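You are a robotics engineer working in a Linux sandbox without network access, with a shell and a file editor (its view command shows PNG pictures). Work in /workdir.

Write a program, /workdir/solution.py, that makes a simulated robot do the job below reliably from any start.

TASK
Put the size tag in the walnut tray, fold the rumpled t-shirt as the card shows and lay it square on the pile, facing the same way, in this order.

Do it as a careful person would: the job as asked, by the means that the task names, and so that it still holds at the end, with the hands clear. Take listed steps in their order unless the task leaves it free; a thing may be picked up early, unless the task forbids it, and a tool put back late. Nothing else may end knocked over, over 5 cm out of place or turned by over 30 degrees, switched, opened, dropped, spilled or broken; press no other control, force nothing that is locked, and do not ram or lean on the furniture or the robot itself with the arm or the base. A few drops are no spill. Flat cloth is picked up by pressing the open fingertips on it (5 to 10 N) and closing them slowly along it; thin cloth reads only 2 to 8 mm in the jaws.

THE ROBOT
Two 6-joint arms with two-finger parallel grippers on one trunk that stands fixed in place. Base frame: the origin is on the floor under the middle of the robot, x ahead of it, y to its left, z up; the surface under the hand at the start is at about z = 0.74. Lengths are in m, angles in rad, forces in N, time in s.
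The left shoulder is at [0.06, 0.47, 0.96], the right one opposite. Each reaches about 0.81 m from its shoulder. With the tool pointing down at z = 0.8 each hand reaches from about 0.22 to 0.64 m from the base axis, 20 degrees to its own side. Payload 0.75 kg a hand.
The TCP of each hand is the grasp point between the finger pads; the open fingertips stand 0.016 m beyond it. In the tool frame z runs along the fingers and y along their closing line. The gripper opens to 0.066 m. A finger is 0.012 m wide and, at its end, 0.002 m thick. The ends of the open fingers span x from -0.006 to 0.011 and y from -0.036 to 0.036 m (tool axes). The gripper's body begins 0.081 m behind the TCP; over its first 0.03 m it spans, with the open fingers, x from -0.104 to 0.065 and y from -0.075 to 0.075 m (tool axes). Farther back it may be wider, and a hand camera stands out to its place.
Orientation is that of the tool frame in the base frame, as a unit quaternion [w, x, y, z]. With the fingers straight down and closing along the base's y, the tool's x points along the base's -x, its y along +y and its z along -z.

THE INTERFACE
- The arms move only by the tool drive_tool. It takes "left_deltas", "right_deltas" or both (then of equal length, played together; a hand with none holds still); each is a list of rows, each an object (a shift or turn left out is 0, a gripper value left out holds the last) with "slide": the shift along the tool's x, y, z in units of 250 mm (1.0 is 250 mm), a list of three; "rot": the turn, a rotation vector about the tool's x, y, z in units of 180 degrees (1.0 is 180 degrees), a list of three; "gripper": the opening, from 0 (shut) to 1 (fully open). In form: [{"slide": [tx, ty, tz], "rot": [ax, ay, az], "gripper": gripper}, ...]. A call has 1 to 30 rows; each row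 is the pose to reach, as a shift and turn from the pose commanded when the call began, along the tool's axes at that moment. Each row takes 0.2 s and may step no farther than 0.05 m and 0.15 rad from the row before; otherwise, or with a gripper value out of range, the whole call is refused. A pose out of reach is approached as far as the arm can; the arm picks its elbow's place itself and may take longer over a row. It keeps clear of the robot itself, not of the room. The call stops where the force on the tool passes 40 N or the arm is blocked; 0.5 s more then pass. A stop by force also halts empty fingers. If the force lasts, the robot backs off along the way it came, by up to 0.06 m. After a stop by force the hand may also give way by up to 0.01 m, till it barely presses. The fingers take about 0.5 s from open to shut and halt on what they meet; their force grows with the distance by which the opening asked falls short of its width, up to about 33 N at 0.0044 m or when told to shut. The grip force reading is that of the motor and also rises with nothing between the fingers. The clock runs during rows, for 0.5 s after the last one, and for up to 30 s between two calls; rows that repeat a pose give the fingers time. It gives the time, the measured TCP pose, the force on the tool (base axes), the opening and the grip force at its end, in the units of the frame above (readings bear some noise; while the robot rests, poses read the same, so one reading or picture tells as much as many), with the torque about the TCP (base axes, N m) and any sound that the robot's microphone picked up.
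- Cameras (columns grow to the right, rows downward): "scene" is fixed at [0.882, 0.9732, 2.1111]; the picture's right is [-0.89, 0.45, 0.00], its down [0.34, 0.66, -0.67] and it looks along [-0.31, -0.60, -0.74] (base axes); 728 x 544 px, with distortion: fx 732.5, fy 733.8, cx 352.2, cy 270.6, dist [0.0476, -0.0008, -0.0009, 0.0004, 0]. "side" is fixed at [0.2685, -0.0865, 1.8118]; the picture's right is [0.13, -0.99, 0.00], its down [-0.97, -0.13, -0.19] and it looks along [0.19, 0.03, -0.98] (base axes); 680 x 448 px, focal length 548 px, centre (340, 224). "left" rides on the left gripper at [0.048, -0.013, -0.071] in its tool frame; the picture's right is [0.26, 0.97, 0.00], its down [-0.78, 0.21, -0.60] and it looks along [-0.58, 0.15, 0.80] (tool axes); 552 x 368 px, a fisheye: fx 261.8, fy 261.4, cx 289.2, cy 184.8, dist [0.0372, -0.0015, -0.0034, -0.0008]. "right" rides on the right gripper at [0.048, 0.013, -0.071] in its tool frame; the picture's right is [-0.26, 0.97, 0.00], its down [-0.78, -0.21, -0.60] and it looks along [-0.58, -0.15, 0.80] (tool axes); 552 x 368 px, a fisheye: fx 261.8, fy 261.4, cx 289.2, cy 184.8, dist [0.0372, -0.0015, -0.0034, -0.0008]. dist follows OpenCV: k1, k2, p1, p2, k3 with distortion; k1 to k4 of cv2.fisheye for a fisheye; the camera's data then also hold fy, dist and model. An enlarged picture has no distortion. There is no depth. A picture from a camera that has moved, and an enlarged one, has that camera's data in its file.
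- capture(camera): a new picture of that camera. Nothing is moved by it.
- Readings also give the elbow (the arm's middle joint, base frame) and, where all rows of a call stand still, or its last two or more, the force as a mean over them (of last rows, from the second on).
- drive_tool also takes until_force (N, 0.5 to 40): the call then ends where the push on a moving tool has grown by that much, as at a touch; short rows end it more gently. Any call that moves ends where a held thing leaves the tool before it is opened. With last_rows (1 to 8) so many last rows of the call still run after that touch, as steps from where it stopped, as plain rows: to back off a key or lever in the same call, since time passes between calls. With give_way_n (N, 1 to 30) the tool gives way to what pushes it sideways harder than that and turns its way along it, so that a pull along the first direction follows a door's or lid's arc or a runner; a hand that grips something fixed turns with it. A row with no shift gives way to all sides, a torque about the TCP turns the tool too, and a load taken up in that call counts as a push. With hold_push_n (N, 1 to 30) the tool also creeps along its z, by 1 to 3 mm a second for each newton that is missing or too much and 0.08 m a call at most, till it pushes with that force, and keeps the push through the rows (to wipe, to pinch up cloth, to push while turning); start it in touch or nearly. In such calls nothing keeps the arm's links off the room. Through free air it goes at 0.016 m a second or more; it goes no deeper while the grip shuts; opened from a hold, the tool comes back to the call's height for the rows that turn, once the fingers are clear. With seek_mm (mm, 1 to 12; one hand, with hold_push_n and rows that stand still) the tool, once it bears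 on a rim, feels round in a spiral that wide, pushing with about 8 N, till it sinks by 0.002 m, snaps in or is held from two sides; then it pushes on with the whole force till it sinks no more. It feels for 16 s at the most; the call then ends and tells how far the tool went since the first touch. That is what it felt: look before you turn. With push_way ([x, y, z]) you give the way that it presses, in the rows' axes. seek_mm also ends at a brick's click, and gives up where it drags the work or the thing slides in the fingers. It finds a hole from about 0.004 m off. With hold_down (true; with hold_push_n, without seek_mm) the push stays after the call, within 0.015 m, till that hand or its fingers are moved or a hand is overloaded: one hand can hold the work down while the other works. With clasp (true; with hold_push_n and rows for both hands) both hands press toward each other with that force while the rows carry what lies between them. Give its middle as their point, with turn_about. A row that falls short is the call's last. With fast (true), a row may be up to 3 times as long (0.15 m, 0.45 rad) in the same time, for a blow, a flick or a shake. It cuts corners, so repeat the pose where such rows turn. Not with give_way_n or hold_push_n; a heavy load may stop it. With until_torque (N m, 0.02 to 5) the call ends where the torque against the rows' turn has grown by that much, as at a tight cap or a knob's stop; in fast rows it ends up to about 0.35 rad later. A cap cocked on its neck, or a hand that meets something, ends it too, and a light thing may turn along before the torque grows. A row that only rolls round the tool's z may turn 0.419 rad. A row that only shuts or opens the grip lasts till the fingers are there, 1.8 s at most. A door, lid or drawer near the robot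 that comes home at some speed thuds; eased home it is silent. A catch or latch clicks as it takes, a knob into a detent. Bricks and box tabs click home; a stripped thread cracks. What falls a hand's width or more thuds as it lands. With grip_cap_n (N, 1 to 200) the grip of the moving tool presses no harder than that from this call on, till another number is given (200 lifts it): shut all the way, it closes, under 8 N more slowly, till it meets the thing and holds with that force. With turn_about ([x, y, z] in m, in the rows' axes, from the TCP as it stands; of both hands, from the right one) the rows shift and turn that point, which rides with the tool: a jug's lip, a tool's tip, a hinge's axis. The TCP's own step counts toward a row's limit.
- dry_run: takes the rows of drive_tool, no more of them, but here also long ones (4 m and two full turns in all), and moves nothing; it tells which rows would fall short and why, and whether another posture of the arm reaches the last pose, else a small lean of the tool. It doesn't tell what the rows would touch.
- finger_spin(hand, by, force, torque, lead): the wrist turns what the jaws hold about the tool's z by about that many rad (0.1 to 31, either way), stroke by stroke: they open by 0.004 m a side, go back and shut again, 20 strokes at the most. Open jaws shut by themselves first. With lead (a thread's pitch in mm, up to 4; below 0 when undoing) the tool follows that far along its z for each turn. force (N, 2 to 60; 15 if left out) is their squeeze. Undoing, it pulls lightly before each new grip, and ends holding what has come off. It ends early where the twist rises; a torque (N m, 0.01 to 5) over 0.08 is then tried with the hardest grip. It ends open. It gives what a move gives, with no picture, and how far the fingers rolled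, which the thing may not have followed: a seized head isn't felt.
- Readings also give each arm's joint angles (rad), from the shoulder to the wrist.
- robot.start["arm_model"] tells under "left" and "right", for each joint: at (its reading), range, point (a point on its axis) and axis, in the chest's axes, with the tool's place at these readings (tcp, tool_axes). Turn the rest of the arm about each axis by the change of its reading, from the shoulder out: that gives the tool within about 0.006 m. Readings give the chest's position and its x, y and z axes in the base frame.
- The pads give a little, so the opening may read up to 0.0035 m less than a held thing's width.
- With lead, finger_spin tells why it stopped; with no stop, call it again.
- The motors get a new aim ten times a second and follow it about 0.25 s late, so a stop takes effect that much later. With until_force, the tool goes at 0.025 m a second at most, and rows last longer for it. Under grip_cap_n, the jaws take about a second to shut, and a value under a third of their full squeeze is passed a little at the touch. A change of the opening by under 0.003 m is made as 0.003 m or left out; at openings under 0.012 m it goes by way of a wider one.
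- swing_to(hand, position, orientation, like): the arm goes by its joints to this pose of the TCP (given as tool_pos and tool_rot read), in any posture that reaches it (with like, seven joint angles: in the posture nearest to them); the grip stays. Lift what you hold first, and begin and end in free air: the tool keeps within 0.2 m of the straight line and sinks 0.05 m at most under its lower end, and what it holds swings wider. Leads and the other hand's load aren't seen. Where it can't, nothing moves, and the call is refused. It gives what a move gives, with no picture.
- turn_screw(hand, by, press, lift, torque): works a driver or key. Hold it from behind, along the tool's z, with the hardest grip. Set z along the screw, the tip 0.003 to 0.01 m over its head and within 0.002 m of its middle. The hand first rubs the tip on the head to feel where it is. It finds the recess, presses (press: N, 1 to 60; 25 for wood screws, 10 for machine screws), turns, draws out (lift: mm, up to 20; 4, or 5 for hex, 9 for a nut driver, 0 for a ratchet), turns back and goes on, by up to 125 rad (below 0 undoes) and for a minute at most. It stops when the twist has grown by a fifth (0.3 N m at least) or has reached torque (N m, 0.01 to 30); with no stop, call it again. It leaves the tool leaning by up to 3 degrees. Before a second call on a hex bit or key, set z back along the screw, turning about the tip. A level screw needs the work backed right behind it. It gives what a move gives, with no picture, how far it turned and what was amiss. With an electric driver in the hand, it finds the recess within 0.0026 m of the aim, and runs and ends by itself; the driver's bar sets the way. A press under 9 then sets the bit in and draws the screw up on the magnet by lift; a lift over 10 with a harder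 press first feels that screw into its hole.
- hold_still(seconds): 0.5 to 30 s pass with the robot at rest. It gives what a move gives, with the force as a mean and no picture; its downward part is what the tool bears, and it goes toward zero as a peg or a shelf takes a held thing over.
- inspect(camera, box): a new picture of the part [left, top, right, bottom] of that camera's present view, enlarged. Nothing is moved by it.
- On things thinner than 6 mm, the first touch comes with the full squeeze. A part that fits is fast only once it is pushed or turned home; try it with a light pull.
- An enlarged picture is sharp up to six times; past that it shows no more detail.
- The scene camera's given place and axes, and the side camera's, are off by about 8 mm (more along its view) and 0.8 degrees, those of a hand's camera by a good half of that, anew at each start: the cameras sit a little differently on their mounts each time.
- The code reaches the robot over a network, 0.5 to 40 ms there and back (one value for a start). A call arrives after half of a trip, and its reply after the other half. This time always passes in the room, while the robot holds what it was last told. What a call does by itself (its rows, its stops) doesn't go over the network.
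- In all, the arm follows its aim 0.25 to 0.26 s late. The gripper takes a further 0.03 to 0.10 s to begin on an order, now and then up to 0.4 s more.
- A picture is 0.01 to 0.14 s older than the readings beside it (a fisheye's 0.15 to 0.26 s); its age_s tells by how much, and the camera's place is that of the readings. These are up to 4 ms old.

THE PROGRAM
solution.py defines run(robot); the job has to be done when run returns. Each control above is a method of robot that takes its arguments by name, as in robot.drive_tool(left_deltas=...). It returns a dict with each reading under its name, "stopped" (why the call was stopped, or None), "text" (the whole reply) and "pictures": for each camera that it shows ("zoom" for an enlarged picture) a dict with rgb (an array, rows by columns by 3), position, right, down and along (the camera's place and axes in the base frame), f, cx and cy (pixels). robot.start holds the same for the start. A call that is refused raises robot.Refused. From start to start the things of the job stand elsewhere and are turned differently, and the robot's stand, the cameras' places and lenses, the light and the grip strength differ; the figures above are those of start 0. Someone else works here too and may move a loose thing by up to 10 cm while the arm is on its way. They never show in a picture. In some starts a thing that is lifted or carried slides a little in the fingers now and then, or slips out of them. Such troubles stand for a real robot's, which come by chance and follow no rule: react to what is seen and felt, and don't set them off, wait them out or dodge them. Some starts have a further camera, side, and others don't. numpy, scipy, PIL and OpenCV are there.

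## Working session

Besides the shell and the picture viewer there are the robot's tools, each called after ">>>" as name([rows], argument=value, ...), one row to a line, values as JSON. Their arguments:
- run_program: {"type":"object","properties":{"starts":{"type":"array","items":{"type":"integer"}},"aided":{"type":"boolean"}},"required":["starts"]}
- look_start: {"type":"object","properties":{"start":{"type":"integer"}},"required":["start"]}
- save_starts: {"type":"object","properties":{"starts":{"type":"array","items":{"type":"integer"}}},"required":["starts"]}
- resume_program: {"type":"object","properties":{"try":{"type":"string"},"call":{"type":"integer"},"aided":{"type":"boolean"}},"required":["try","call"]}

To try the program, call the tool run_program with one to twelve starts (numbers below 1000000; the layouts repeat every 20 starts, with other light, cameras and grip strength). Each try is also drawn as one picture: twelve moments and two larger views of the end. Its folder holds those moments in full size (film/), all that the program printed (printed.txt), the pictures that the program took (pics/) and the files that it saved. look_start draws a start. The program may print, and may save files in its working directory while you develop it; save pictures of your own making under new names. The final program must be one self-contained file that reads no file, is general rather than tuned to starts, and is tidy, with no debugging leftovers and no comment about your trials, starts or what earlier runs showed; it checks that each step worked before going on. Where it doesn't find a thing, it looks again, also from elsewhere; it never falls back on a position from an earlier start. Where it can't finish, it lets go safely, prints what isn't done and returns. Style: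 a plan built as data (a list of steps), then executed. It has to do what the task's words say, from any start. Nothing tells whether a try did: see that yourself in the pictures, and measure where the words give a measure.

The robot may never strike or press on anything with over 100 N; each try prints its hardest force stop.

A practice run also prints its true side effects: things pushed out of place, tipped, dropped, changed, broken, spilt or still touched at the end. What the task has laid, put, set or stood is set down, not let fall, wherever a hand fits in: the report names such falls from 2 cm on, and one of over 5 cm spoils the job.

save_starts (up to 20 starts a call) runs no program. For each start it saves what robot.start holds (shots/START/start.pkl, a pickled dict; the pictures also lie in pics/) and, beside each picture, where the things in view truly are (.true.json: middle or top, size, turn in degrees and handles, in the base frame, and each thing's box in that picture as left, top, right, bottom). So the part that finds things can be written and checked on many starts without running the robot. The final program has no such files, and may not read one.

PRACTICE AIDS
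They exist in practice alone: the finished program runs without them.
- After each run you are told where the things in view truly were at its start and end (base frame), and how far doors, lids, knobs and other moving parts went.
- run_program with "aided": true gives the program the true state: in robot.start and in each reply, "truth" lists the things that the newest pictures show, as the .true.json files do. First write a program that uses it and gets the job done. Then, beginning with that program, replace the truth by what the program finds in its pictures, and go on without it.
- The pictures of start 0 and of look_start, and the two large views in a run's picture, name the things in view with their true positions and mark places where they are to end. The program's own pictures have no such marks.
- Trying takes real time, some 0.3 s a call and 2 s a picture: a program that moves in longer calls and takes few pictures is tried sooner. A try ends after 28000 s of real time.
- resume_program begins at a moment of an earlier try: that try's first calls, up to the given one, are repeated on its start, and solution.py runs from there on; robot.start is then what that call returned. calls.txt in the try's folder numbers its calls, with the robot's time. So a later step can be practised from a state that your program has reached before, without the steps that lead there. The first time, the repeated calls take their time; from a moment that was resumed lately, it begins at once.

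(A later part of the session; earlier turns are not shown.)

>>> run_program(starts=[220,221,223,226,227,229,230,231,232,234,235,238], aided=true)

```text
start 220: the program ran to its end; ended at 854 s after 538 calls; force stops 5, the hardest at 40 N; side effects: shirt pile was pushed out of place; picture: runs/030_start220/film.png
truly, at the start (base frame, m): size tag middle [0.476, -0.416, 0.791], turned -61.0 degrees; walnut tray top [0.371, 0.249, 0.745], turned -74.0 degrees; rumpled green t-shirt middle [0.363, 0.039, 0.773], its own corners (two of the hem, then the upper outer ends) [[0.317, -0.043, 0.742], [0.282, 0.13, 0.745], [0.353, 0.107, 0.741], [0.368, 0.018, 0.741]], the middle of its top edge [0.375, 0.106, 0.742], 18% lying open; walnut tray middle [0.371, 0.249, 0.751], turned -74.0 degrees; folded green t-shirt middle [0.501, -0.411, 0.771], turned -66.0 degrees; folded green t-shirt middle [0.508, -0.404, 0.75], turned -68.0 degrees
truly, at the end (base frame, m): size tag middle [0.369, 0.248, 0.754], turned 102.0 degrees; walnut tray top [0.367, 0.25, 0.745], turned -76.0 degrees; rumpled green t-shirt middle [0.502, -0.408, 0.788], its own corners (two of the hem, then the upper outer ends) [[0.575, -0.302, 0.792], [0.563, -0.372, 0.786], [0.49, -0.391, 0.783], [0.541, -0.416, 0.791]], the middle of its top edge [0.609, -0.387, 0.786], 28% lying open; walnut tray middle [0.367, 0.25, 0.751], turned -76.0 degrees
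Trying to fold the other side in and lay the shirt on the pile: the cloth slipped out of the fingers and was put back.
Trying to spread the shirt: the fingers got no cloth.
Trying to spread the shirt: the shirt shows no two corners within reach.
Trying to spread the shirt: the shirt shows no two corners within reach.
Not done: have the shirt lie square on the pile.

start 221: the program ran to its end; ended at 791 s after 456 calls; force stops 2, the hardest at 40 N; side effects: none; picture: runs/030_start221/film.png
truly, at the start (base frame, m): size tag middle [0.428, -0.279, 0.791], turned -91.0 degrees; walnut tray top [0.458, 0.407, 0.745], turned -74.0 degrees; rumpled green t-shirt middle [0.498, 0.158, 0.773], its own corners (two of the hem, then the upper outer ends) [[0.445, 0.079, 0.742], [0.424, 0.255, 0.745], [0.493, 0.226, 0.741], [0.501, 0.136, 0.741]], the middle of its top edge [0.515, 0.223, 0.742], 18% lying open; folded green t-shirt middle [0.452, -0.287, 0.771], turned -95.0 degrees; folded green t-shirt middle [0.462, -0.289, 0.75], turned -98.0 degrees; walnut tray middle [0.458, 0.407, 0.751], turned -74.0 degrees
truly, at the end (base frame, m): size tag middle [0.455, 0.405, 0.754], turned -165.0 degrees; walnut tray top [0.458, 0.407, 0.745], turned -74.0 degrees; rumpled green t-shirt middle [0.43, -0.3, 0.793], its own corners (two of the hem, then the upper outer ends) [[0.538, -0.275, 0.791], [0.527, -0.317, 0.787], [0.454, -0.243, 0.783], [0.454, -0.349, 0.795]], the middle of its top edge [0.529, -0.295, 0.799], 27% lying open; walnut tray middle [0.458, 0.407, 0.751], turned -74.0 degrees; folded green t-shirt middle [0.437, -0.297, 0.771], turned -90.0 degrees; folded green t-shirt middle [0.447, -0.295, 0.75], turned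 -90.0 degrees
Trying to fold the other side in and lay the shirt on the pile: the cloth slipped out of the fingers and was put back.
The job is done.

start 223: the program ran to its end; ended at 410 s after 263 calls; force stops 1, the hardest at 40 N; side effects: none; picture: runs/030_start223/film.png
truly, at the start (base frame, m): size tag middle [0.389, -0.249, 0.791], turned -108.0 degrees; walnut tray top [0.353, 0.361, 0.745], turned -57.0 degrees; rumpled green t-shirt middle [0.364, 0.058, 0.773], its own corners (two of the hem, then the upper outer ends) [[0.318, -0.024, 0.742], [0.283, 0.149, 0.745], [0.354, 0.126, 0.741], [0.369, 0.037, 0.741]], the middle of its top edge [0.377, 0.124, 0.742], 18% lying open; folded green t-shirt middle [0.409, -0.263, 0.771], turned -113.0 degrees; walnut tray middle [0.353, 0.361, 0.751], turned -57.0 degrees; folded green t-shirt middle [0.419, -0.259, 0.75], turned -115.0 degrees; folding card middle [0.748, -0.122, 0.873], turned -111.0 degrees
truly, at the end (base frame, m): size tag middle [0.356, 0.365, 0.754], turned -58.0 degrees; walnut tray top [0.354, 0.365, 0.745], turned -58.0 degrees; rumpled green t-shirt middle [0.386, -0.258, 0.794], its own corners (two of the hem, then the upper outer ends) [[0.484, -0.255, 0.783], [0.484, -0.313, 0.783], [0.426, -0.213, 0.782], [0.383, -0.266, 0.788]], the middle of its top edge [0.482, -0.297, 0.79], 27% lying open; walnut tray middle [0.354, 0.365, 0.751], turned -58.0 degrees; folded green t-shirt middle [0.392, -0.266, 0.771], turned -110.0 degrees; folded green t-shirt middle [0.403, -0.269, 0.75], turned -111.0 degrees
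Trying to fold the other side in and lay the shirt on the pile: the cloth slipped out of the fingers and was put back.
The job is done.

start 226: the program ran to its end; ended at 993 s after 706 calls; force stops 9, the hardest at 46 N; side effects: none; picture: runs/030_start226/film.png
truly, at the start (base frame, m): size tag middle [0.363, -0.355, 0.791], turned -92.0 degrees; walnut tray top [0.411, 0.28, 0.745], turned -89.0 degrees; rumpled green t-shirt middle [0.414, -0.03, 0.773], its own corners (two of the hem, then the upper outer ends) [[0.36, -0.107, 0.742], [0.342, 0.068, 0.745], [0.41, 0.039, 0.741], [0.416, -0.051, 0.741]], the middle of its top edge [0.432, 0.035, 0.742], 19% lying open; folded green t-shirt middle [0.387, -0.363, 0.771], turned -96.0 degrees; folded green t-shirt middle [0.397, -0.366, 0.75], turned -99.0 degrees; walnut tray middle [0.411, 0.28, 0.751], turned -89.0 degrees; folding card middle [0.762, -0.064, 0.873], turned -80.0 degrees
truly, at the end (base frame, m): size tag middle [0.414, 0.284, 0.754], turned 2.0 degrees; walnut tray top [0.414, 0.285, 0.745], turned -88.0 degrees; rumpled green t-shirt middle [0.415, -0.231, 0.754], its own corners (two of the hem, then the upper outer ends) [[0.247, -0.1, 0.742], [0.276, -0.284, 0.751], [0.632, -0.276, 0.755], [0.451, -0.12, 0.747]], the middle of its top edge [0.446, -0.251, 0.749], 34% lying open; walnut tray middle [0.414, 0.285, 0.751], turned -88.0 degrees; folded green t-shirt middle [0.38, -0.377, 0.771], turned -98.0 degrees; folded green t-shirt middle [0.39, -0.389, 0.75], turned -99.0 degrees
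Trying to fold the other side in and lay the shirt on the pile: the cloth slipped out of the fingers and was put back.
Trying to fold the hem to the collar: the shirt's print doesn't show.
Trying to fold the hem to the collar: the shirt's print doesn't show.
Trying to fold the hem to the collar: the shirt's print doesn't show.
Trying to fold the hem to the collar: the shirt's print doesn't show.
Trying to fold one side and sleeve in: the shirt's print doesn't show.
Trying to fold the hem to the collar: the shirt's print doesn't show.
Trying to fold one side and sleeve in: the shirt's print doesn't show.
Trying to fold the hem to the collar: the shirt's print doesn't show.
Trying to fold one side and sleeve in: the shirt's print doesn't show.
Trying to fold the hem to the collar: the shirt's print doesn't show.
Trying to fold one side and sleeve in: the shirt's print doesn't show.
Trying to fold the other side in and lay the shirt on the pile: the shirt's print doesn't show.
Trying to spread the shirt: the fingers got no cloth.
Trying to fold the hem to the collar: the shirt's print doesn't show.
Trying to fold one side and sleeve in: the shirt's print doesn't show.
Trying to fold the other side in and lay the shirt on the pile: the shirt's print doesn't show.
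Not done: spread the shirt; fold the hem to the collar; fold one side and sleeve in; fold the other side in and lay the shirt on the pile; have the shirt lie square on the pile.

start 227: the program ran to its end; ended at 1171 s after 774 calls; force stops 9, the hardest at 49 N; side effects: none; picture: runs/030_start227/film.png
truly, at the start (base frame, m): size tag middle [0.484, -0.407, 0.791], turned -59.0 degrees; walnut tray top [0.416, 0.365, 0.745], turned -57.0 degrees; rumpled green t-shirt middle [0.49, 0.068, 0.773], its own corners (two of the hem, then the upper outer ends) [[0.425, -0.001, 0.742], [0.433, 0.175, 0.745], [0.496, 0.136, 0.741], [0.489, 0.046, 0.741]], the middle of its top edge [0.518, 0.129, 0.742], 18% lying open; folded green t-shirt middle [0.509, -0.4, 0.771], turned -63.0 degrees; folded green t-shirt middle [0.515, -0.396, 0.75], turned -66.0 degrees
truly, at the end (base frame, m): size tag middle [0.41, 0.365, 0.754], turned -58.0 degrees; walnut tray top [0.409, 0.367, 0.745], turned -57.0 degrees; rumpled green t-shirt middle [0.375, -0.265, 0.753], its own corners (two of the hem, then the upper outer ends) [[0.53, -0.138, 0.754], [0.56, -0.247, 0.755], [0.26, -0.324, 0.753], [0.38, -0.09, 0.745]], the middle of its top edge [0.247, -0.273, 0.741], 44% lying open; walnut tray middle [0.409, 0.367, 0.751], turned -57.0 degrees; folded green t-shirt middle [0.506, -0.403, 0.771], turned -63.0 degrees
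Trying to fold the other side in and lay the shirt on the pile: the cloth slipped out of the fingers and was put back.
Trying to spread the shirt: the cloth slipped out of the fingers and was put back.
Trying to fold the hem to the collar: the shirt's print doesn't show.
Trying to fold the hem to the collar: the shirt's print doesn't show.
Trying to fold the hem to the collar: the shirt's print doesn't show.
Trying to fold the hem to the collar: the shirt's print doesn't show.
Trying to fold one side and sleeve in: the shirt's print doesn't show.
Trying to fold the hem to the collar: the shirt's print doesn't show.
Trying to fold one side and sleeve in: the shirt's print doesn't show.
Trying to fold the hem to the collar: the shirt's print doesn't show.
Trying to fold one side and sleeve in: the shirt's print doesn't show.
Trying to fold the hem to the collar: the shirt's print doesn't show.
Trying to fold one side and sleeve in: the shirt's print doesn't show.
Trying to fold the other side in and lay the shirt on the pile: the shirt's print doesn't show.
Trying to spread the shirt: the fingers got no cloth.
Trying to fold the hem to the collar: the shirt's print doesn't show.
Trying to fold one side and sleeve in: the shirt's print doesn't show.
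Trying to fold the other side in and lay the shirt on the pile: the shirt's print doesn't show.
Not done: spread the shirt; fold the hem to the collar; fold one side and sleeve in; fold the other side in and lay the shirt on the pile; have the shirt lie square on the pile.

start 229: the program ran to its end; ended at 363 s after 222 calls; force stops 0; side effects: none; picture: runs/030_start229/film.png
truly, at the start (base frame, m): size tag middle [0.524, -0.396, 0.791], turned -105.0 degrees; walnut tray top [0.559, 0.411, 0.745], turned -56.0 degrees; rumpled green t-shirt middle [0.578, 0.055, 0.773], its own corners (two of the hem, then the upper outer ends) [[0.523, -0.022, 0.742], [0.508, 0.155, 0.745], [0.576, 0.124, 0.741], [0.58, 0.034, 0.741]], the middle of its top edge [0.598, 0.12, 0.742], 18% lying open; walnut tray middle [0.559, 0.411, 0.751], turned -56.0 degrees
truly, at the end (base frame, m): size tag middle [0.556, 0.408, 0.754], turned -147.0 degrees; walnut tray top [0.559, 0.411, 0.745], turned -56.0 degrees; rumpled green t-shirt middle [0.531, -0.386, 0.795], its own corners (two of the hem, then the upper outer ends) [[0.613, -0.385, 0.783], [0.612, -0.448, 0.783], [0.584, -0.38, 0.783], [0.53, -0.408, 0.801]], the middle of its top edge [0.635, -0.385, 0.79], 28% lying open; walnut tray middle [0.559, 0.411, 0.751], turned -56.0 degrees
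The job is done.

start 230: the program ran to its end; ended at 410 s after 246 calls; force stops 1, the hardest at 40 N; side effects: none; picture: runs/030_start230/film.png
truly, at the start (base frame, m): size tag middle [0.53, -0.365, 0.791], turned -96.0 degrees; walnut tray top [0.401, 0.24, 0.745], turned -79.0 degrees; rumpled green t-shirt middle [0.545, -0.029, 0.773], its own corners (two of the hem, then the upper outer ends) [[0.493, -0.108, 0.742], [0.47, 0.067, 0.745], [0.54, 0.039, 0.741], [0.548, -0.05, 0.741]], the middle of its top edge [0.562, 0.036, 0.742], 18% lying open; walnut tray middle [0.401, 0.24, 0.751], turned -79.0 degrees; folded green t-shirt middle [0.553, -0.374, 0.771], turned -101.0 degrees; folded green t-shirt middle [0.563, -0.376, 0.75], turned -103.0 degrees
truly, at the end (base frame, m): size tag middle [0.398, 0.254, 0.754], turned -81.0 degrees; walnut tray top [0.401, 0.249, 0.745], turned -81.0 degrees; rumpled green t-shirt middle [0.537, -0.377, 0.793], its own corners (two of the hem, then the upper outer ends) [[0.624, -0.378, 0.783], [0.63, -0.408, 0.783], [0.536, -0.346, 0.782], [0.563, -0.423, 0.791]], the middle of its top edge [0.649, -0.395, 0.786], 28% lying open; walnut tray middle [0.401, 0.249, 0.751], turned -81.0 degrees; folded green t-shirt middle [0.549, -0.371, 0.771], turned -102.0 degrees
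The job is done.

start 231: the program ran to its end; ended at 769 s after 630 calls; force stops 5, the hardest at 49 N; side effects: none; picture: runs/030_start231/film.png
truly, at the start (base frame, m): size tag middle [0.372, -0.327, 0.791], turned -113.0 degrees; walnut tray top [0.424, 0.411, 0.745], turned -88.0 degrees; rumpled green t-shirt middle [0.397, 0.12, 0.773], its own corners (two of the hem, then the upper outer ends) [[0.319, 0.065, 0.742], [0.363, 0.237, 0.745], [0.417, 0.185, 0.741], [0.392, 0.099, 0.741]], the middle of its top edge [0.436, 0.174, 0.742], 18% lying open; folded green t-shirt middle [0.391, -0.343, 0.771], turned -117.0 degrees; folded green t-shirt middle [0.4, -0.34, 0.75], turned -120.0 degrees; walnut tray middle [0.424, 0.411, 0.751], turned -88.0 degrees
truly, at the end (base frame, m): size tag middle [0.419, 0.41, 0.754], turned -179.0 degrees; walnut tray top [0.424, 0.414, 0.745], turned -88.0 degrees; rumpled green t-shirt middle [0.483, -0.206, 0.758], its own corners (two of the hem, then the upper outer ends) [[0.458, -0.277, 0.757], [0.501, -0.289, 0.751], [0.57, -0.317, 0.742], [0.547, -0.236, 0.778]], the middle of its top edge [0.379, -0.223, 0.741], 22% lying open; walnut tray middle [0.424, 0.414, 0.751], turned -88.0 degrees; folded green t-shirt middle [0.381, -0.35, 0.771], turned -119.0 degrees; folded green t-shirt middle [0.383, -0.346, 0.75], turned -121.0 degrees
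 shows no two corners within reach.
Trying to spread the shirt: the shirt shows no two corners within reach.
Trying to spread the shirt: the shirt shows no two corners within reach.
Trying to spread the shirt: the shirt shows no two corners within reach.
Trying to spread the shirt: the shirt shows no two corners within reach.
Trying to spread the shirt: the shirt shows no two corners within reach.
Trying to spread the shirt: the shirt shows no two corners within reach.
Trying to spread the shirt: the shirt shows no two corners within reach.
Trying to spread the shirt: the shirt shows no two corners within reach.
Trying to spread the shirt: the shirt shows no two corners within reach.
Trying to fold the hem to the collar: the shirt's print doesn't show.
Trying to spread the shirt: the shirt shows no two corners within reach.
Trying to fold the hem to the collar: the shirt's print doesn't show.
Trying to spread the shirt: the shirt shows no two corners within reach.
Trying to fold the hem to the collar: the shirt's print doesn't show.
Trying to spread the shirt: the shirt shows no two corners within reach.
Trying to fold the hem to the collar: the shirt's print doesn't show.
Trying to fold one side and sleeve in: the shirt's print doesn't show.
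Trying to spread the shirt: the shirt shows no two corners within reach.
Trying to fold the hem to the collar: the shirt's print doesn't show.
Trying to fold one side and sleeve in: the shirt's print doesn't show.
Trying to spread the shirt: the shirt shows no two corners within reach.
Trying to fold the hem to the collar: the shirt's print doesn't show.
Trying to fold one side and sleeve in: the shirt's print doesn't show.
Trying to spread the shirt: the shirt shows no two corners within reach.
Trying to fold the hem to the collar: the shirt's print doesn't show.
Trying to fold one side and sleeve in: the shirt's print doesn't show.
Trying to fold the other side in and lay the shirt on the pile: the shirt's print doesn't show.
Trying to spread the shirt: the fingers got no cloth.
Trying to fold the hem to the collar: the shirt's print doesn't show.
Trying to fold one side and sleeve in: the shirt's print doesn't show.
Trying to fold the other side in and lay the shirt on the pile: the shirt's print doesn't show.
Not done: keep the pile out of the way; spread the shirt; fold the hem to the collar; fold one side and sleeve in; fold the other side in and lay the shirt on the pile; have the shirt lie square on the pile.

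start 232: the program ran to its end; ended at 1010 s after 709 calls; force stops 6, the hardest at 40 N; side effects: none; picture: runs/030_start232/film.png
truly, at the start (base frame, m): size tag middle [0.434, -0.321, 0.791], turned -75.0 degrees; walnut tray top [0.531, 0.261, 0.745], turned -69.0 degrees; rumpled green t-shirt middle [0.53, -0.016, 0.773], its own corners (two of the hem, then the upper outer ends) [[0.508, -0.108, 0.742], [0.428, 0.05, 0.745], [0.503, 0.047, 0.741], [0.54, -0.035, 0.741]], the middle of its top edge [0.524, 0.052, 0.742], 19% lying open; folded green t-shirt middle [0.459, -0.321, 0.771], turned -80.0 degrees; folded green t-shirt middle [0.47, -0.309, 0.75], turned -82.0 degrees; walnut tray middle [0.531, 0.261, 0.751], turned -69.0 degrees
truly, at the end (base frame, m): size tag middle [0.523, 0.264, 0.754], turned 108.0 degrees; walnut tray top [0.525, 0.262, 0.745], turned -72.0 degrees; rumpled green t-shirt middle [0.458, -0.104, 0.751], its own corners (two of the hem, then the upper outer ends) [[0.457, -0.16, 0.751], [0.31, -0.226, 0.753], [0.305, -0.046, 0.741], [0.473, -0.088, 0.76]], the middle of its top edge [0.453, 0.056, 0.742], 48% lying open; walnut tray middle [0.525, 0.262, 0.751], turned -72.0 degrees; folded green t-shirt middle [0.452, -0.312, 0.771], turned -81.0 degrees; folded green t-shirt middle [0.453, -0.304, 0.75], turned -79.0 degrees
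Trying to fold the other side in and lay the shirt on the pile: the cloth slipped out of the fingers and was put back.
Trying to fold the hem to the collar: the shirt's print doesn't show.
Trying to spread the shirt: the shirt shows no two corners within reach.
Trying to fold the hem to the collar: the shirt's print doesn't show.
Trying to spread the shirt: the shirt shows no two corners within reach.
Trying to fold the hem to the collar: the shirt's print doesn't show.
Trying to spread the shirt: the shirt shows no two corners within reach.
Trying to fold the hem to the collar: the shirt's print doesn't show.
Trying to fold one side and sleeve in: the shirt's print doesn't show.
Trying to spread the shirt: the shirt shows no two corners within reach.
Trying to fold the hem to the collar: the shirt's print doesn't show.
Trying to fold one side and sleeve in: the shirt's print doesn't show.
Trying to spread the shirt: the shirt shows no two corners within reach.
Trying to fold the hem to the collar: the shirt's print doesn't show.
Trying to fold one side and sleeve in: the shirt's print doesn't show.
Trying to spread the shirt: the shirt shows no two corners within reach.
Trying to fold the hem to the collar: the shirt's print doesn't show.
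Trying to fold one side and sleeve in: the shirt's print doesn't show.
Trying to fold the other side in and lay the shirt on the pile: the shirt's print doesn't show.
Trying to fold the hem to the collar: the shirt's print doesn't show.
Trying to fold one side and sleeve in: the shirt's print doesn't show.
Trying to fold the other side in and lay the shirt on the pile: the shirt's print doesn't show.
Not done: spread the shirt; fold the hem to the collar; fold one side and sleeve in; fold the other side in and lay the shirt on the pile; have the shirt lie square on the pile.

start 234: the program ran to its end; ended at 594 s after 350 calls; force stops 0; side effects: none; picture: runs/030_start234/film.png
truly, at the start (base frame, m): size tag middle [0.46, -0.266, 0.791], turned -88.0 degrees; walnut tray top [0.414, 0.284, 0.745], turned -110.0 degrees; rumpled green t-shirt middle [0.458, 0.022, 0.773], its own corners (two of the hem, then the upper outer ends) [[0.437, -0.07, 0.742], [0.356, 0.087, 0.745], [0.43, 0.085, 0.741], [0.469, 0.003, 0.741]], the middle of its top edge [0.452, 0.09, 0.742], 18% lying open; walnut tray middle [0.414, 0.284, 0.751], turned -110.0 degrees; folded green t-shirt middle [0.485, -0.272, 0.771], turned -93.0 degrees; folded green t-shirt middle [0.495, -0.272, 0.75], turned -96.0 degrees
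truly, at the end (base frame, m): size tag middle [0.408, 0.287, 0.754], turned 159.0 degrees; walnut tray top [0.414, 0.287, 0.745], turned -111.0 degrees; rumpled green t-shirt middle [0.46, -0.285, 0.792], its own corners (two of the hem, then the upper outer ends) [[0.583, -0.251, 0.783], [0.557, -0.272, 0.783], [0.485, -0.245, 0.783], [0.47, -0.342, 0.791]], the middle of its top edge [0.555, -0.279, 0.793], 28% lying open; walnut tray middle [0.414, 0.287, 0.751], turned -111.0 degrees; folded green t-shirt middle [0.471, -0.281, 0.771], turned -92.0 degrees; folded green t-shirt middle [0.478, -0.279, 0.75], turned -92.0 degrees
Trying to fold the hem to the collar: the cloth slipped out of the fingers and was put back.
Trying to fold one side and sleeve in: the cloth slipped out of the fingers and was put back.
The job is done.

start 235: the program ran to its end; ended at 901 s after 534 calls; force stops 0; side effects: none; picture: runs/030_start235/film.png
truly, at the start (base frame, m): size tag middle [0.389, -0.269, 0.791], turned -110.0 degrees; walnut tray top [0.365, 0.28, 0.745], turned -120.0 degrees; rumpled green t-shirt middle [0.42, 0.097, 0.773], its own corners (two of the hem, then the upper outer ends) [[0.402, 0.004, 0.742], [0.314, 0.157, 0.745], [0.389, 0.158, 0.741], [0.431, 0.078, 0.741]], the middle of its top edge [0.411, 0.163, 0.742], 19% lying open; walnut tray middle [0.365, 0.28, 0.751], turned -120.0 degrees; folded green t-shirt middle [0.41, -0.284, 0.771], turned -115.0 degrees; folded green t-shirt middle [0.419, -0.28, 0.75], turned -118.0 degrees
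truly, at the end (base frame, m): size tag middle [0.364, 0.286, 0.754], turned 150.0 degrees; walnut tray top [0.365, 0.288, 0.745], turned -119.0 degrees; rumpled green t-shirt middle [0.399, -0.29, 0.796], its own corners (two of the hem, then the upper outer ends) [[0.5, -0.275, 0.791], [0.47, -0.319, 0.793], [0.452, -0.268, 0.782], [0.403, -0.35, 0.792]], the middle of its top edge [0.503, -0.331, 0.794], 27% lying open; walnut tray middle [0.365, 0.288, 0.751], turned -119.0 degrees; folded green t-shirt middle [0.41, -0.289, 0.771], turned -118.0 degrees; folded green t-shirt middle [0.421, -0.289, 0.75], turned -124.0 degrees
Trying to spread the shirt: the shirt shows no two corners within reach.
Trying to fold the hem to the collar: the shirt's print doesn't show.
Trying to fold the hem to the collar: the cloth slipped out of the fingers and was put back.
Trying to fold the hem to the collar: the shirt's print doesn't show.
Trying to fold one side and sleeve in: the shirt's print doesn't show.
Not done: spread the shirt.

start 238: the program ran to its end; ended at 1163 s after 751 calls; force stops 6, the hardest at 54 N; side effects: shirt pile was pushed out of place; picture: runs/030_start238/film.png
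truly, at the start (base frame, m): size tag middle [0.459, -0.404, 0.791], turned -115.0 degrees; walnut tray top [0.346, 0.251, 0.745], turned -102.0 degrees; rumpled green t-shirt middle [0.386, -0.077, 0.773], its own corners (two of the hem, then the upper outer ends) [[0.356, -0.167, 0.742], [0.29, -0.003, 0.745], [0.364, -0.012, 0.741], [0.395, -0.097, 0.741]], the middle of its top edge [0.386, -0.01, 0.742], 18% lying open; walnut tray middle [0.346, 0.251, 0.751], turned -102.0 degrees; folded green t-shirt middle [0.477, -0.421, 0.771], turned -120.0 degrees; folded green t-shirt middle [0.486, -0.418, 0.75], turned -123.0 degrees
truly, at the end (base frame, m): size tag middle [0.37, 0.38, 0.754], turned 168.0 degrees; walnut tray top [0.378, 0.383, 0.745], turned -103.0 degrees; rumpled green t-shirt middle [0.516, -0.013, 0.753], its own corners (two of the hem, then the upper outer ends) [[0.381, -0.005, 0.743], [0.367, 0.127, 0.742], [0.591, 0.152, 0.741], [0.458, -0.151, 0.751]], the middle of its top edge [0.619, -0.072, 0.746], 47% lying open; walnut tray middle [0.378, 0.383, 0.751], turned -103.0 degrees; folded green t-shirt middle [0.342, -0.093, 0.771], turned -113.0 degrees; folded green t-shirt middle [0.349, -0.098, 0.75], turned -113.0 degrees
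Trying to fold one side and sleeve in: the cloth slipped out of the fingers and was put back.
Trying to spread the shirt: the cloth slipped out of the fingers and was put back.
Trying to spread the shirt: the cloth slipped out of the fingers and was put back.
Trying to fold the hem to the collar: the shirt's print doesn't show.
Trying to fold the hem to the collar: the fingers got no cloth.
Trying to fold the hem to the collar: the shirt's print doesn't show.
Trying to spread the shirt: the cloth slipped out of the fingers and was put back.
Trying to fold the hem to the collar: the shirt's print doesn't show.
Trying to fold one side and sleeve in: the shirt's print doesn't show.
Trying to fold the hem to the collar: the shirt's print doesn't show.
Trying to fold one side and sleeve in: the shirt's print doesn't show.
Trying to fold the hem to the collar: the shirt's print doesn't show.
Trying to fold one side and sleeve in: the shirt's print doesn't show.
Trying to fold the other side in and lay the shirt on the pile: the shirt's print doesn't show.
Trying to spread the shirt: the fingers got no cloth.
Trying to fold the hem to the collar: the shirt's print doesn't show.
Trying to fold one side and sleeve in: the shirt's print doesn't show.
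Trying to fold the other side in and lay the shirt on the pile: the shirt's print doesn't show.
Trying to spread the shirt: the fingers got no cloth.
Trying to fold the hem to the collar: the shirt's print doesn't show.
Trying to fold one side and sleeve in: the shirt's print doesn't show.
Trying to fold the other side in and lay the shirt on the pile: the shirt's print doesn't show.
CRASH
```

```bash
cd /workdir/dev; for k in 220 221 223 226 227 231 232 234 235 238; do echo == $k; grep -E '^result' ../runs/030_start$k/log.txt | awk '{printf "%s%s ", $2, ($3=="True"?"":"!")}'; echo; done; cat sh2.py | head -40; cat parts/36_shirt.py | sed -n 30,120p
```

```text
== 220
survey pass stow clear room spread hem side fetch! fetch lay! room! room! room spread! spread! spread! spread! spread! spread! spread! spread! spread hem side fetch! fetch! fetch lay square! pile! pile tray park 
== 221
survey pass stow clear room spread! spread hem side fetch! fetch lay! room! room spread! spread! spread! spread! spread! spread! spread! spread hem side fetch! fetch lay square pile! pile tray park 
== 223
survey pass stow clear room spread hem side fetch! fetch lay! lay square pile! pile tray park 
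== 226
survey pass stow clear room spread hem side fetch lay! room! room spread! spread! spread! spread! spread! spread! spread! spread! spread! spread! spread! spread! hem! spread! hem! spread! hem! spread! hem! side! spread! hem! side! spread! hem! side! spread! hem! side! fetch lay! room spread! hem! side! fetch lay! square! pile tray park 
== 227
survey pass stow clear room spread hem side fetch! fetch lay! room! room spread! spread! spread! spread! spread! spread! spread! spread! spread! spread! spread! spread! hem! spread! hem! spread! hem! spread! hem! side! spread! hem! side! spread! hem! side! spread! hem! side! fetch! fetch lay! room! room spread! hem! side! fetch! fetch lay! square! pile! pile tray park 
== 231
survey pass stow clear room spread hem side fetch! fetch lay! room! room! room! room! room spread! spread! spread! spread! spread! spread! spread! spread! spread! spread! spread! spread! hem! spread! hem! spread! hem! spread! hem! side! spread! hem! side! spread! hem! side! spread! hem! side! fetch lay! room! room! spread! hem! side! fetch! fetch lay! square! pile! pile tray park 
== 232
survey pass stow clear room spread hem side fetch! fetch lay! room! room spread! spread! spread! spread! spread! spread! spread! spread! spread! spread! spread! spread! hem! spread! hem! spread! hem! spread! hem! side! spread! hem! side! spread! hem! side! spread! hem! side! fetch! fetch lay! room! room! room spread! hem! side! fetch! fetch lay! square! pile! pile tray park 
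== 234
survey pass stow clear room spread hem! spread hem side! spread! spread hem side fetch! fetch lay square pile! pile! pile tray park 
== 235
survey pass stow clear room spread! spread! spread! spread! spread! spread! spread! spread! spread! spread! spread! spread! hem! spread! hem! spread! hem! spread! hem! side! spread! hem side fetch! fetch lay square pile! pile! pile tray park 
== 238
survey pass stow clear room spread hem side! spread! spread! spread! spread! spread! spread! spread! spread! spread! spread! spread! spread! hem! spread! hem! spread! hem! spread! hem! side! spread! hem! side! spread! hem! side! fetch! fetch lay! room! room spread! hem! side! fetch! fetch lay! room! room! room spread! hem! side! fetch! fetch lay! square! pile! 
"""sheets of the saved views of bench runs"""
import pickle,glob,sys,os,numpy as np,cv2,core as C
from cam import montage
from t_map import rgb_of,flip,pix
def load(f):
    V,T=pickle.load(open(f,'rb'))
    for v in V: v.rgb=cv2.imdecode(v.rgb,1)
    return V,T
_E={}
def eyes_of(r):
    if r not in _E:
        f=f'/workdir/runs/{r}/eyes.pk'
        if not os.path.exists(f):
            V,T=load(glob.glob(f'/workdir/runs/{r}/v01_*.pkl')[0]); pickle.dump({h:C.Eye([v for v in V if v.hand==h]) for h in C.HANDS},open(f,'wb'))
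        _E[r]=pickle.load(open(f,'rb'))
    return _E[r]
def files(r,names): return [f for f in sorted(glob.glob(f'/workdir/runs/{r}/v*.pkl')) if any(n in os.path.basename(f) for n in names)]
def bright(im): return np.clip(im.astype(float)**0.85*2.6,0,255).astype(np.uint8)
def tile(r,f,g=None,z=0.745):
    V,T=load(f); g=g or C.Grid((0.17,0.72),(-0.28,0.3),0.0022); return bright(flip(rgb_of(g,V,eyes_of(r),z)))
def rows(run,ks,names,cols,g=None,z=0.745,pad=True):
    ims=[];lab=[]
    for k in ks:
        r=f'{run}_start{k}'; F=files(r,names)
        for f in F: ims.append(tile(r,f,g,z)); lab.append(f'{k} {os.path.basename(f)[1:-4]}')
        while pad and len(ims)%cols: ims.append(np.zeros((4,4,3),np.uint8)); lab.append('')
    montage(ims,cols,'/workdir/v/a.png',lab)
def rectified(v,c,size=0.17,n=330):
    place,axes=v.arm.camera(v); d=C.unit(c-place); r=C.unit(np.cross(d,[0,0,1])); u=np.cross(d,r); a,b=np.meshgrid(np.linspace(-size,size,n),np.linspace(-size*.85,size*.85,int(n*.85)))
    p=v.pixels(c+a[...,None]*r+b[...,None]*u).astype(np.float32); return bright(cv2.remap(v.rgb,p[...,0],p[...,1],cv2.INTER_CUBIC))
def packets(run,ks,which=('lay',),cols=6):
    """each look at the packet on the pile, from above in the top shirt's true frame"""
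    ims=[];lab=[]
    for k in ks:
        r=f'{run}_start{k}'
        for f in files(r,which):
            V,T=load(f)
            if 'shirt' not in T or np.linalg.norm(np.subtract(T['shirt']['centre'],T['top']['centre'])[:2])>0.09: continue
            B=C.Box(T['top']['centre'][:2],np.radians(T['top']['yaw']+90),(0.229,0.189)); g=C.Grid((-0.16,0.16),(-0.15,0.15),0.0011); g.xy=B.world(g.xy[...,0],g.xy[...,1])
            V=sorted(V,key=lambda v:-g.sample(v,v.rgb,0.795,eyes_of(r)[v.hand].field)[1][40:-40,40:-40].mean())[:1]
    crop = tuple(slice(max(i - 2 * reach, 0), i + 2 * reach) for i in middle)
    offsets = np.dstack(np.mgrid[-reach : reach + 1, -reach : reach + 1]) * grid.cell
    best = (-np.inf, None, None)
    for angle in np.arange(0, 2 * np.pi, np.pi / 30):
        model = print_model(Box((0, 0), angle).local(offsets) + PRINT_MIDDLE)
        match = cv2.filter2D(ink[crop], -1, np.float32(model - 0.3), borderType=cv2.BORDER_CONSTANT)
        if match.max() > best[0]:
            best = (match.max(), grid.xy[crop][np.unravel_index(match.argmax(), match.shape)], angle)
    points = Grid((-0.064, 0.062), (-0.058, 0.059)).xy.reshape(-1, 2)
    model = print_model(points + PRINT_MIDDLE)
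    upright = Box(best[1], best[2]).axes

    def seen(x):
        return grid.read(ink, best[1] + 0.05 * x[:2] + points @ (np.eye(2) + x[2:].reshape(2, 2)) @ upright)

    x = least_squares(lambda x: np.r_[seen(x - 1) - model, 6 * (x[2:] - 1)], np.ones(6), diff_step=0.01, max_nfev=20).x - 1
    (a, b), (c, d) = np.eye(2) + x[2:].reshape(2, 2)
    frame = Box(best[1] + 0.05 * x[:2], wrap(best[2] + np.arctan2(b - c, a + d)))
    match = float(unit(seen(x) - seen(x).mean()) @ unit(model - model.mean()))
    return Box(frame.world(*-PRINT_MIDDLE), frame.angle), match, float(max(abs(a - 1), abs(d - 1), abs(b + c)))


class Shirt:
    """The shirt as it lies just now. Its frame is None unless the print shows."""

    def __init__(self, chart, mask):
        self.grid, self.mask, self.outline = chart.grid, mask, chart.grid.outline(mask)
        frame, self.match, self.distortion = find_print(chart, mask)
        self.frame = frame if self.match > 0.65 and self.distortion < 0.6 else None
        footprint = self.grid.blobs(self.grid.opened(chart.footprint & (self.grid.distance(mask) < 0.005), 0.002))
        self.tips = find_tips(self.grid, footprint[0] if footprint else mask)

    def __repr__(self):  # DEV
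        try:  # DEV
            more = self.frame and (np.round(self.lower_edge(), 4), [round(1000 * self.extent(w)[1]) for w in (-0.08, 0, 0.08, 0.1, 0.12)])  # DEV
        except Failed:  # DEV
            more = "narrow"  # DEV
        return f"Shirt({self.match:.2f} {self.distortion:.2f} {self.frame} {more})"  # DEV

    def covers(self, along, across):
        return bool((self.grid.read(self.mask, self.frame.world(along, across)) > 0.5).all())

    def extent(self, across):
        """From where to where the cloth reaches along the line at this distance from the middle."""
        along = np.arange(-0.5, 0.1, 0.001)
        along = along[self.grid.read(self.mask, self.frame.world(along, across)) > 0.5]
        if len(along) == 0:
            raise Failed("the shirt is not spread")
        return along[0], along[-1]

    def lower_edge(self, width=0.07):
        """The hem or fold across from the collar: its place, its slope, and how far it strays from straight."""
        across = np.linspace(-width, width, 19)
        along = np.array([self.extent(a)[0] for a in across])
        slope, place = np.polyfit(across, along, 1)
        return place, slope, np.abs(along - slope * across - place).max()

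    def collar_tip(self, side):
        points, usual = self.frame.local(self.outline), vec(COLLAR_TIP[0], side * COLLAR_TIP[1])
        near = points[np.linalg.norm(points - usual, axis=1) < 0.025]
        return near[np.argmax(near @ (1, 0.2 * side))] if len(near) else usual

    def shoulder(self, side, across):
        """A spot just inside the shoulder's edge."""
        tip = self.collar_tip(side)
        across = tip[1] + side * (across - COLLAR_TIP[1])
        return self.frame.world(min(self.extent(across)[1], tip[0] - 0.012) - 0.018, across)
```

```bash
cd /workdir/dev; cat pk.py; ls ../runs/030_start226/ | head -80; grep -nE '^(see shirt|corners|DROP|step|PRINT)' ../runs/030_start226/log.txt | cut -c1-260 | head -70
```

```text
"""packets on the pile, in the top shirt's true frame, with its 18 x 22 outline"""
from sh2 import *
def looks(r,which):
    for f in files(r,which):
        V,T=load(f)
        if 'shirt' in T and 'top' in T and np.linalg.norm(np.subtract(T['shirt']['centre'],T['top']['centre'])[:2])<0.09: yield f,V,T
def picture(r,V,T,cell=0.00095,z=0.80):
    B=C.Box(T['top']['centre'][:2],np.radians(T['top']['yaw']+90),(0.229,0.189)); g=C.Grid((-0.16,0.16),(-0.15,0.15),cell); g.xy=B.world(g.xy[...,0],g.xy[...,1])
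    V=sorted(V,key=lambda v:-g.sample(v,v.rgb,z,eyes_of(r)[v.hand].field)[1][40:-40,40:-40].mean())[:1]
    im=np.ascontiguousarray(bright(flip(rgb_of(g,V,eyes_of(r),z)))); H,W=im.shape[:2]
    for a in (-0.11,0.11):
        for c in (-0.09,0,0.09): cv2.drawMarker(im,(int(W/2-c/cell),int(H/2-a/cell)),(255,60,60),0,9,1)
    return im,B
if __name__=='__main__':
    ims=[];lab=[]
    for k in sys.argv[3:]:
        r=f'{sys.argv[1]}_start{k}'
        for w in sys.argv[2].split(','):
            L=list(looks(r,[w.rstrip('$')]))
            if not L: continue
            f,V,T=L[-1 if w.endswith('$') else 0]; im,B=picture(r,V,T); ims.append(im); n=B.local(T['shirt']['neck'][:2])
            lab.append(f"{k} {os.path.basename(f)[1:-4]} z{T['shirt']['top_z']} n{n[0]*1000:.0f},{n[1]*1000:.0f}")
    montage(ims,4,'/workdir/v/a.png',lab)
calls.txt
film
film.png
log.txt
pics
printed.txt
solution.py
v01_survey.pkl
v02_pass.pkl
v03_stow.pkl
v04_clear.pkl
v05_clear.pkl
v06_spread.pkl
v07_spread.pkl
v08_hem.pkl
v09_side.pkl
v10_fetch.pkl
v11_fetch.pkl
v12_lay.pkl
v13_lay.pkl
v14_room.pkl
v15_room.pkl
v16_spread.pkl
v17_spread.pkl
v18_spread.pkl
v19_spread.pkl
v20_spread.pkl
v21_spread.pkl
v22_spread.pkl
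v23_spread.pkl
v24_spread.pkl
v25_spread.pkl
v26_spread.pkl
v27_spread.pkl
v28_hem.pkl
v29_spread.pkl
v30_hem.pkl
v31_spread.pkl
v32_hem.pkl
v33_spread.pkl
v34_hem.pkl
v35_side.pkl
v36_spread.pkl
v37_hem.pkl
v38_side.pkl
v39_spread.pkl
v40_hem.pkl
v41_side.pkl
v42_spread.pkl
v43_hem.pkl
v44_side.pkl
v45_fetch.pkl
v46_lay.pkl
v47_lay.pkl
v48_room.pkl
v49_spread.pkl
v50_hem.pkl
v51_side.pkl
v52_fetch.pkl
v53_lay.pkl
v54_square.pkl
v55_pile.pkl
v56_tray.pkl
v57_tray.pkl
v58_park.pkl
z_end_scene.pkl
z_end_side.pkl
z_laid_scene.pkl
z_laid_side.pkl
1:step survey 0.0
6:step pass 16.9
16:step stow 68.4
26:step clear 90.3
31:step room 125.0
33:step spread 125.0
34:see shirt Shirt(0.34 0.85 None None) v06_spread | truth own [[0.36, -0.107, 0.742], [0.342, 0.068, 0.745], [0.41, 0.039, 0.741], [0.416, -0.051, 0.741]] neck [0.432, 0.035, 0.742] top 0.843 corners [[0.316, 0.037, 0.751], [0.375, -0.141, 0.752], [0.493, -0.
35:corners {'left': Spot(place=array([0.3387, 0.0501]), ridge=-1.514082781534441, least=0.0007, retreat=0.0), 'right': Spot(place=array([ 0.3713, -0.124 ]), ridge=1.6255529879641395, least=0.0007, retreat=0.0)}
41:see shirt Shirt(0.94 0.05 Box([ 0.2647 -0.0492], -171.1, [0. 0.]) (array([-0.3641,  0.1924,  0.0011]), [-11, -5, -9, -20, -32])) v07_spread | truth own [[0.585, -0.15, 0.746], [0.603, 0.15, 0.744], [0.331, 0.203, 0.748], [0.376, -0.173, 0.741]] neck [0.272,
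43:step hem 159.1
49:see shirt Shirt(0.95 0.05 Box([0.3241 0.0002], -178.4, [0. 0.]) (array([-0.1998,  0.0083,  0.0011]), [12, 23, 23, 21, 20])) v08_hem | truth own [[0.315, -0.145, 0.742], [0.352, 0.154, 0.747], [0.402, 0.166, 0.741], [0.4, -0.166, 0.741]] neck [0.323, -0.004,
51:step side 184.2
57:see shirt Shirt(0.93 0.04 Box([0.3615 0.0311], -84.0, [0. 0.]) (array([-0.2018, -0.0018,  0.0022]), [17, 29, 26, 26, 24])) v09_side | truth own [[0.512, 0.026, 0.742], [0.324, 0.054, 0.741], [0.385, 0.114, 0.741], [0.596, 0.138, 0.748]] neck [0.368, 0.024, 
59:step fetch 223.9
72:step lay 252.3
73:see shirt Shirt(0.95 0.04 Box([0.3592 0.0323], -85.4, [0. 0.]) (array([-0.2012, -0.0176,  0.0018]), [19, 25, 26, 24, 23])) v12_lay | truth own [[0.512, 0.026, 0.742], [0.324, 0.054, 0.741], [0.385, 0.114, 0.741], [0.596, 0.138, 0.748]] neck [0.368, 0.024, 0
79:DROP ('lay', 0, 6, 'left')
80:PRINT Trying to fold the other side in and lay the shirt on the pile: the cloth slipped out of the fingers and was put back.
82:see shirt Shirt(0.09 0.00 None None) v13_lay | truth own [[0.478, 0.024, 0.765], [0.483, 0.021, 0.748], [0.49, 0.047, 0.741], [0.529, 0.133, 0.774]] neck [0.445, 0.018, 0.751] top 0.82 corners [[0.358, 0.099, 0.751], [0.453, 0.002, 0.751], [0.543, 0.127, 0.
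83:step room 290.0
95:step room 311.8
107:step spread 336.4
108:corners {'left': Spot(place=array([0.3702, 0.1029]), ridge=0.24726877787948856, least=0.0007, retreat=0.0), 'right': Spot(place=array([0.4434, 0.0207]), ridge=1.623482451790701, least=0.0007, retreat=0.0)}
114:see shirt Shirt(0.61 0.29 None None) v16_spread | truth own [[0.616, -0.111, 0.744], [0.502, -0.157, 0.742], [0.393, -0.107, 0.752], [0.558, 0.024, 0.741]] neck [0.604, -0.123, 0.755] top 0.779 corners [[0.398, -0.016, 0.749], [0.483, -0.168, 0.742], [0.63
116:step spread 362.4
117:corners {'left': Spot(place=array([0.5542, 0.0938]), ridge=-2.6090637217941897, least=0.0007, retreat=0.0), 'right': Spot(place=array([ 0.3932, -0.096 ]), ridge=0.7101811128781889, least=0.0007, retreat=0.0)}
123:see shirt Shirt(0.35 0.35 None None) v17_spread | truth own [[0.347, 0.107, 0.745], [0.364, 0.031, 0.746], [0.635, -0.115, 0.754], [0.428, 0.207, 0.741]] neck [0.503, 0.019, 0.743] top 0.786 corners [[0.329, -0.051, 0.742], [0.631, -0.12, 0.748], [0.605, 0
125:step spread 393.6
126:corners {'left': Spot(place=array([0.4123, 0.1967]), ridge=-0.27622080993607456, least=0.0007, retreat=0.0), 'right': Spot(place=array([ 0.3339, -0.0364]), ridge=0.9164387620391259, least=0.0007, retreat=0.0)}
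132:see shirt Shirt(0.40 0.84 None None) v18_spread | truth own [[0.478, -0.06, 0.761], [0.575, -0.112, 0.769], [0.285, -0.084, 0.748], [0.622, 0.18, 0.753]] neck [0.395, 0.141, 0.747] top 0.787 corners [[0.285, -0.094, 0.745], [0.614, -0.163, 0.751], [0.629, 
134:step spread 421.2
135:corners {'left': Spot(place=array([0.6214, 0.1743]), ridge=-1.9605175784411712, least=0.0007, retreat=0.0), 'right': Spot(place=array([ 0.2931, -0.0793]), ridge=0.7962193405199601, least=0.0007, retreat=0.0)}
141:see shirt Shirt(0.60 0.65 None None) v19_spread | truth own [[0.281, 0.15, 0.742], [0.285, -0.156, 0.745], [0.615, -0.173, 0.75], [0.606, 0.152, 0.755]] neck [0.479, -0.043, 0.79] top 0.793 corners [[0.275, 0.145, 0.75], [0.286, -0.166, 0.742], [0.622, -0.
143:step spread 445.2
144:corners {'left': Spot(place=array([0.2871, 0.1375]), ridge=-0.722928817731704, least=0.0007, retreat=0.0), 'right': Spot(place=array([ 0.2909, -0.1454]), ridge=0.9660898669636331, least=0.0007, retreat=0.0)}
150:see shirt Shirt(0.27 0.36 None None) v20_spread | truth own [[0.596, 0.157, 0.747], [0.6, -0.151, 0.758], [0.298, -0.173, 0.767], [0.343, 0.234, 0.757]] neck [0.256, 0.008, 0.745] top 0.772 corners [[0.342, 0.244, 0.75], [0.299, -0.182, 0.762], [0.617, -0.
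152:step spread 470.9
153:corners {'left': Spot(place=array([0.3501, 0.2426]), ridge=-1.2213454576585407, least=0.0007, retreat=0.0), 'right': Spot(place=array([ 0.3048, -0.1717]), ridge=0.768360437479854, least=0.0007, retreat=0.0)}
161:see shirt Shirt(0.35 0.31 None None) v21_spread | truth own [[0.309, 0.148, 0.742], [0.298, -0.157, 0.749], [0.638, -0.172, 0.756], [0.631, 0.143, 0.756]] neck [0.46, -0.018, 0.761] top 0.784 corners [[0.304, 0.152, 0.752], [0.298, -0.157, 0.749], [0.644, 
163:step spread 499.4
164:corners {'left': Spot(place=array([0.3121, 0.1405]), ridge=-0.892132079899168, least=0.0007, retreat=0.0), 'right': Spot(place=array([ 0.3041, -0.1425]), ridge=0.8936316466499613, least=0.0007, retreat=0.0)}
170:see shirt Shirt(0.41 0.88 None None) v22_spread | truth own [[0.592, 0.153, 0.758], [0.588, -0.149, 0.756], [0.296, -0.196, 0.757], [0.327, 0.242, 0.752]] neck [0.269, 0.017, 0.743] top 0.77 corners [[0.296, -0.196, 0.757], [0.611, -0.141, 0.751], [0.62, 0
172:step spread 524.7
173:corners {'left': Spot(place=array([0.3355, 0.2406]), ridge=-1.0981525509061714, least=0.0007, retreat=0.0), 'right': Spot(place=array([ 0.3006, -0.187 ]), ridge=0.8516713822875276, least=0.0007, retreat=0.0)}
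181:see shirt Shirt(0.23 0.96 None None) v23_spread | truth own [[0.295, 0.16, 0.743], [0.284, -0.155, 0.744], [0.628, -0.152, 0.754], [0.607, 0.168, 0.758]] neck [0.467, -0.021, 0.769] top 0.798 corners [[0.295, 0.16, 0.743], [0.284, -0.155, 0.744], [0.628, -
183:step spread 547.7
184:corners {'left': Spot(place=array([0.2979, 0.1443]), ridge=-0.9298057846802669, least=0.0007, retreat=0.0), 'right': Spot(place=array([ 0.2927, -0.1369]), ridge=0.7753930515328039, least=0.0007, retreat=0.0)}
190:see shirt Shirt(0.35 0.97 None None) v24_spread | truth own [[0.601, 0.148, 0.768], [0.601, -0.159, 0.755], [0.292, -0.221, 0.753], [0.311, 0.148, 0.783]] neck [0.265, 0.015, 0.744] top 0.787 corners [[0.297, 0.187, 0.751], [0.292, -0.221, 0.753], [0.61, -
192:step spread 569.0
193:corners {'left': Spot(place=array([0.3085, 0.1773]), ridge=-0.9976549944602799, least=0.0007, retreat=0.0), 'right': Spot(place=array([ 0.2943, -0.2101]), ridge=1.2059557502419962, least=0.0007, retreat=0.0)}
199:see shirt Shirt(0.26 0.13 None None) v25_spread | truth own [[0.319, 0.209, 0.742], [0.265, -0.103, 0.752], [0.625, -0.152, 0.749], [0.641, 0.13, 0.78]] neck [0.504, 0.024, 0.748] top 0.802 corners [[0.265, -0.103, 0.752], [0.62, -0.162, 0.747], [0.632, 0.
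201:step spread 589.7
202:corners {'left': Spot(place=array([0.3261, 0.1909]), ridge=-1.047964497588565, least=0.0007, retreat=0.0), 'right': Spot(place=array([ 0.2755, -0.0938]), ridge=0.6740796671707459, least=0.0007, retreat=0.0)}
208:see shirt Shirt(0.35 0.25 None None) v26_spread | truth own [[0.628, 0.154, 0.775], [0.639, -0.139, 0.765], [0.304, -0.226, 0.751], [0.305, 0.15, 0.769]] neck [0.271, 0.003, 0.744] top 0.775 corners [[0.3, 0.191, 0.753], [0.313, -0.234, 0.747], [0.651, -0.
210:step spread 611.8
211:corners {'left': Spot(place=array([0.3055, 0.1845]), ridge=-1.0958566284720686, least=0.0007, retreat=0.0), 'right': Spot(place=array([ 0.3073, -0.2151]), ridge=1.1169718591868527, least=0.0007, retreat=0.0)}
217:see shirt Shirt(0.41 0.42 None None) v27_spread | truth own [[0.311, 0.201, 0.742], [0.272, -0.115, 0.753], [0.618, -0.167, 0.753], [0.637, 0.113, 0.776]] neck [0.49, 0.023, 0.753] top 0.803 corners [[0.272, -0.115, 0.753], [0.617, -0.172, 0.744], [0.63, 0
219:step hem 636.1
220:PRINT Trying to fold the hem to the collar: the shirt's print doesn't show.
221:see shirt Shirt(0.38 0.46 None None) v28_hem | truth own [[0.311, 0.201, 0.742], [0.272, -0.115, 0.753], [0.618, -0.167, 0.753], [0.637, 0.113, 0.776]] neck [0.49, 0.023, 0.753] top 0.803 corners [[0.272, -0.115, 0.753], [0.617, -0.172, 0.744], [0.63, 0.15
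223:step spread 639.9
224:corners {'left': Spot(place=array([0.3142, 0.1869]), ridge=-1.0409745968328268, least=0.0007, retreat=0.0), 'right': Spot(place=array([ 0.2806, -0.103 ]), ridge=0.6067915827046961, least=0.0007, retreat=0.0)}
232:see shirt Shirt(0.30 0.30 None None) v29_spread | truth own [[0.598, 0.15, 0.747], [0.612, -0.155, 0.765], [0.325, -0.247, 0.743], [0.304, 0.145, 0.766]] neck [0.284, -0.01, 0.746] top 0.773 corners [[0.297, 0.177, 0.749], [0.325, -0.247, 0.743], [0.632, -
234:step hem 663.4
235:PRINT Trying to fold the hem to the collar: the shirt's print doesn't show.
236:see shirt Shirt(0.27 0.15 None None) v30_hem | truth own [[0.598, 0.15, 0.747], [0.612, -0.155, 0.765], [0.325, -0.247, 0.743], [0.304, 0.145, 0.766]] neck [0.284, -0.01, 0.746] top 0.773 corners [[0.297, 0.177, 0.749], [0.325, -0.247, 0.743], [0.632, -0.1
238:step spread 667.0
239:corners {'left': Spot(place=array([0.3061, 0.1749]), ridge=-1.042987081962782, least=0.0007, retreat=0.0), 'right': Spot(place=array([ 0.3321, -0.2359]), ridge=1.3930289915464222, least=0.0007, retreat=0.0)}
245:see shirt Shirt(0.47 0.45 None None) v31_spread | truth own [[0.296, 0.187, 0.742], [0.277, -0.131, 0.753], [0.615, -0.164, 0.754], [0.639, 0.124, 0.77]] neck [0.484, 0.024, 0.75] top 0.807 corners [[0.277, -0.131, 0.753], [0.621, -0.17, 0.748], [0.633, 0.
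247:step hem 691.9
```

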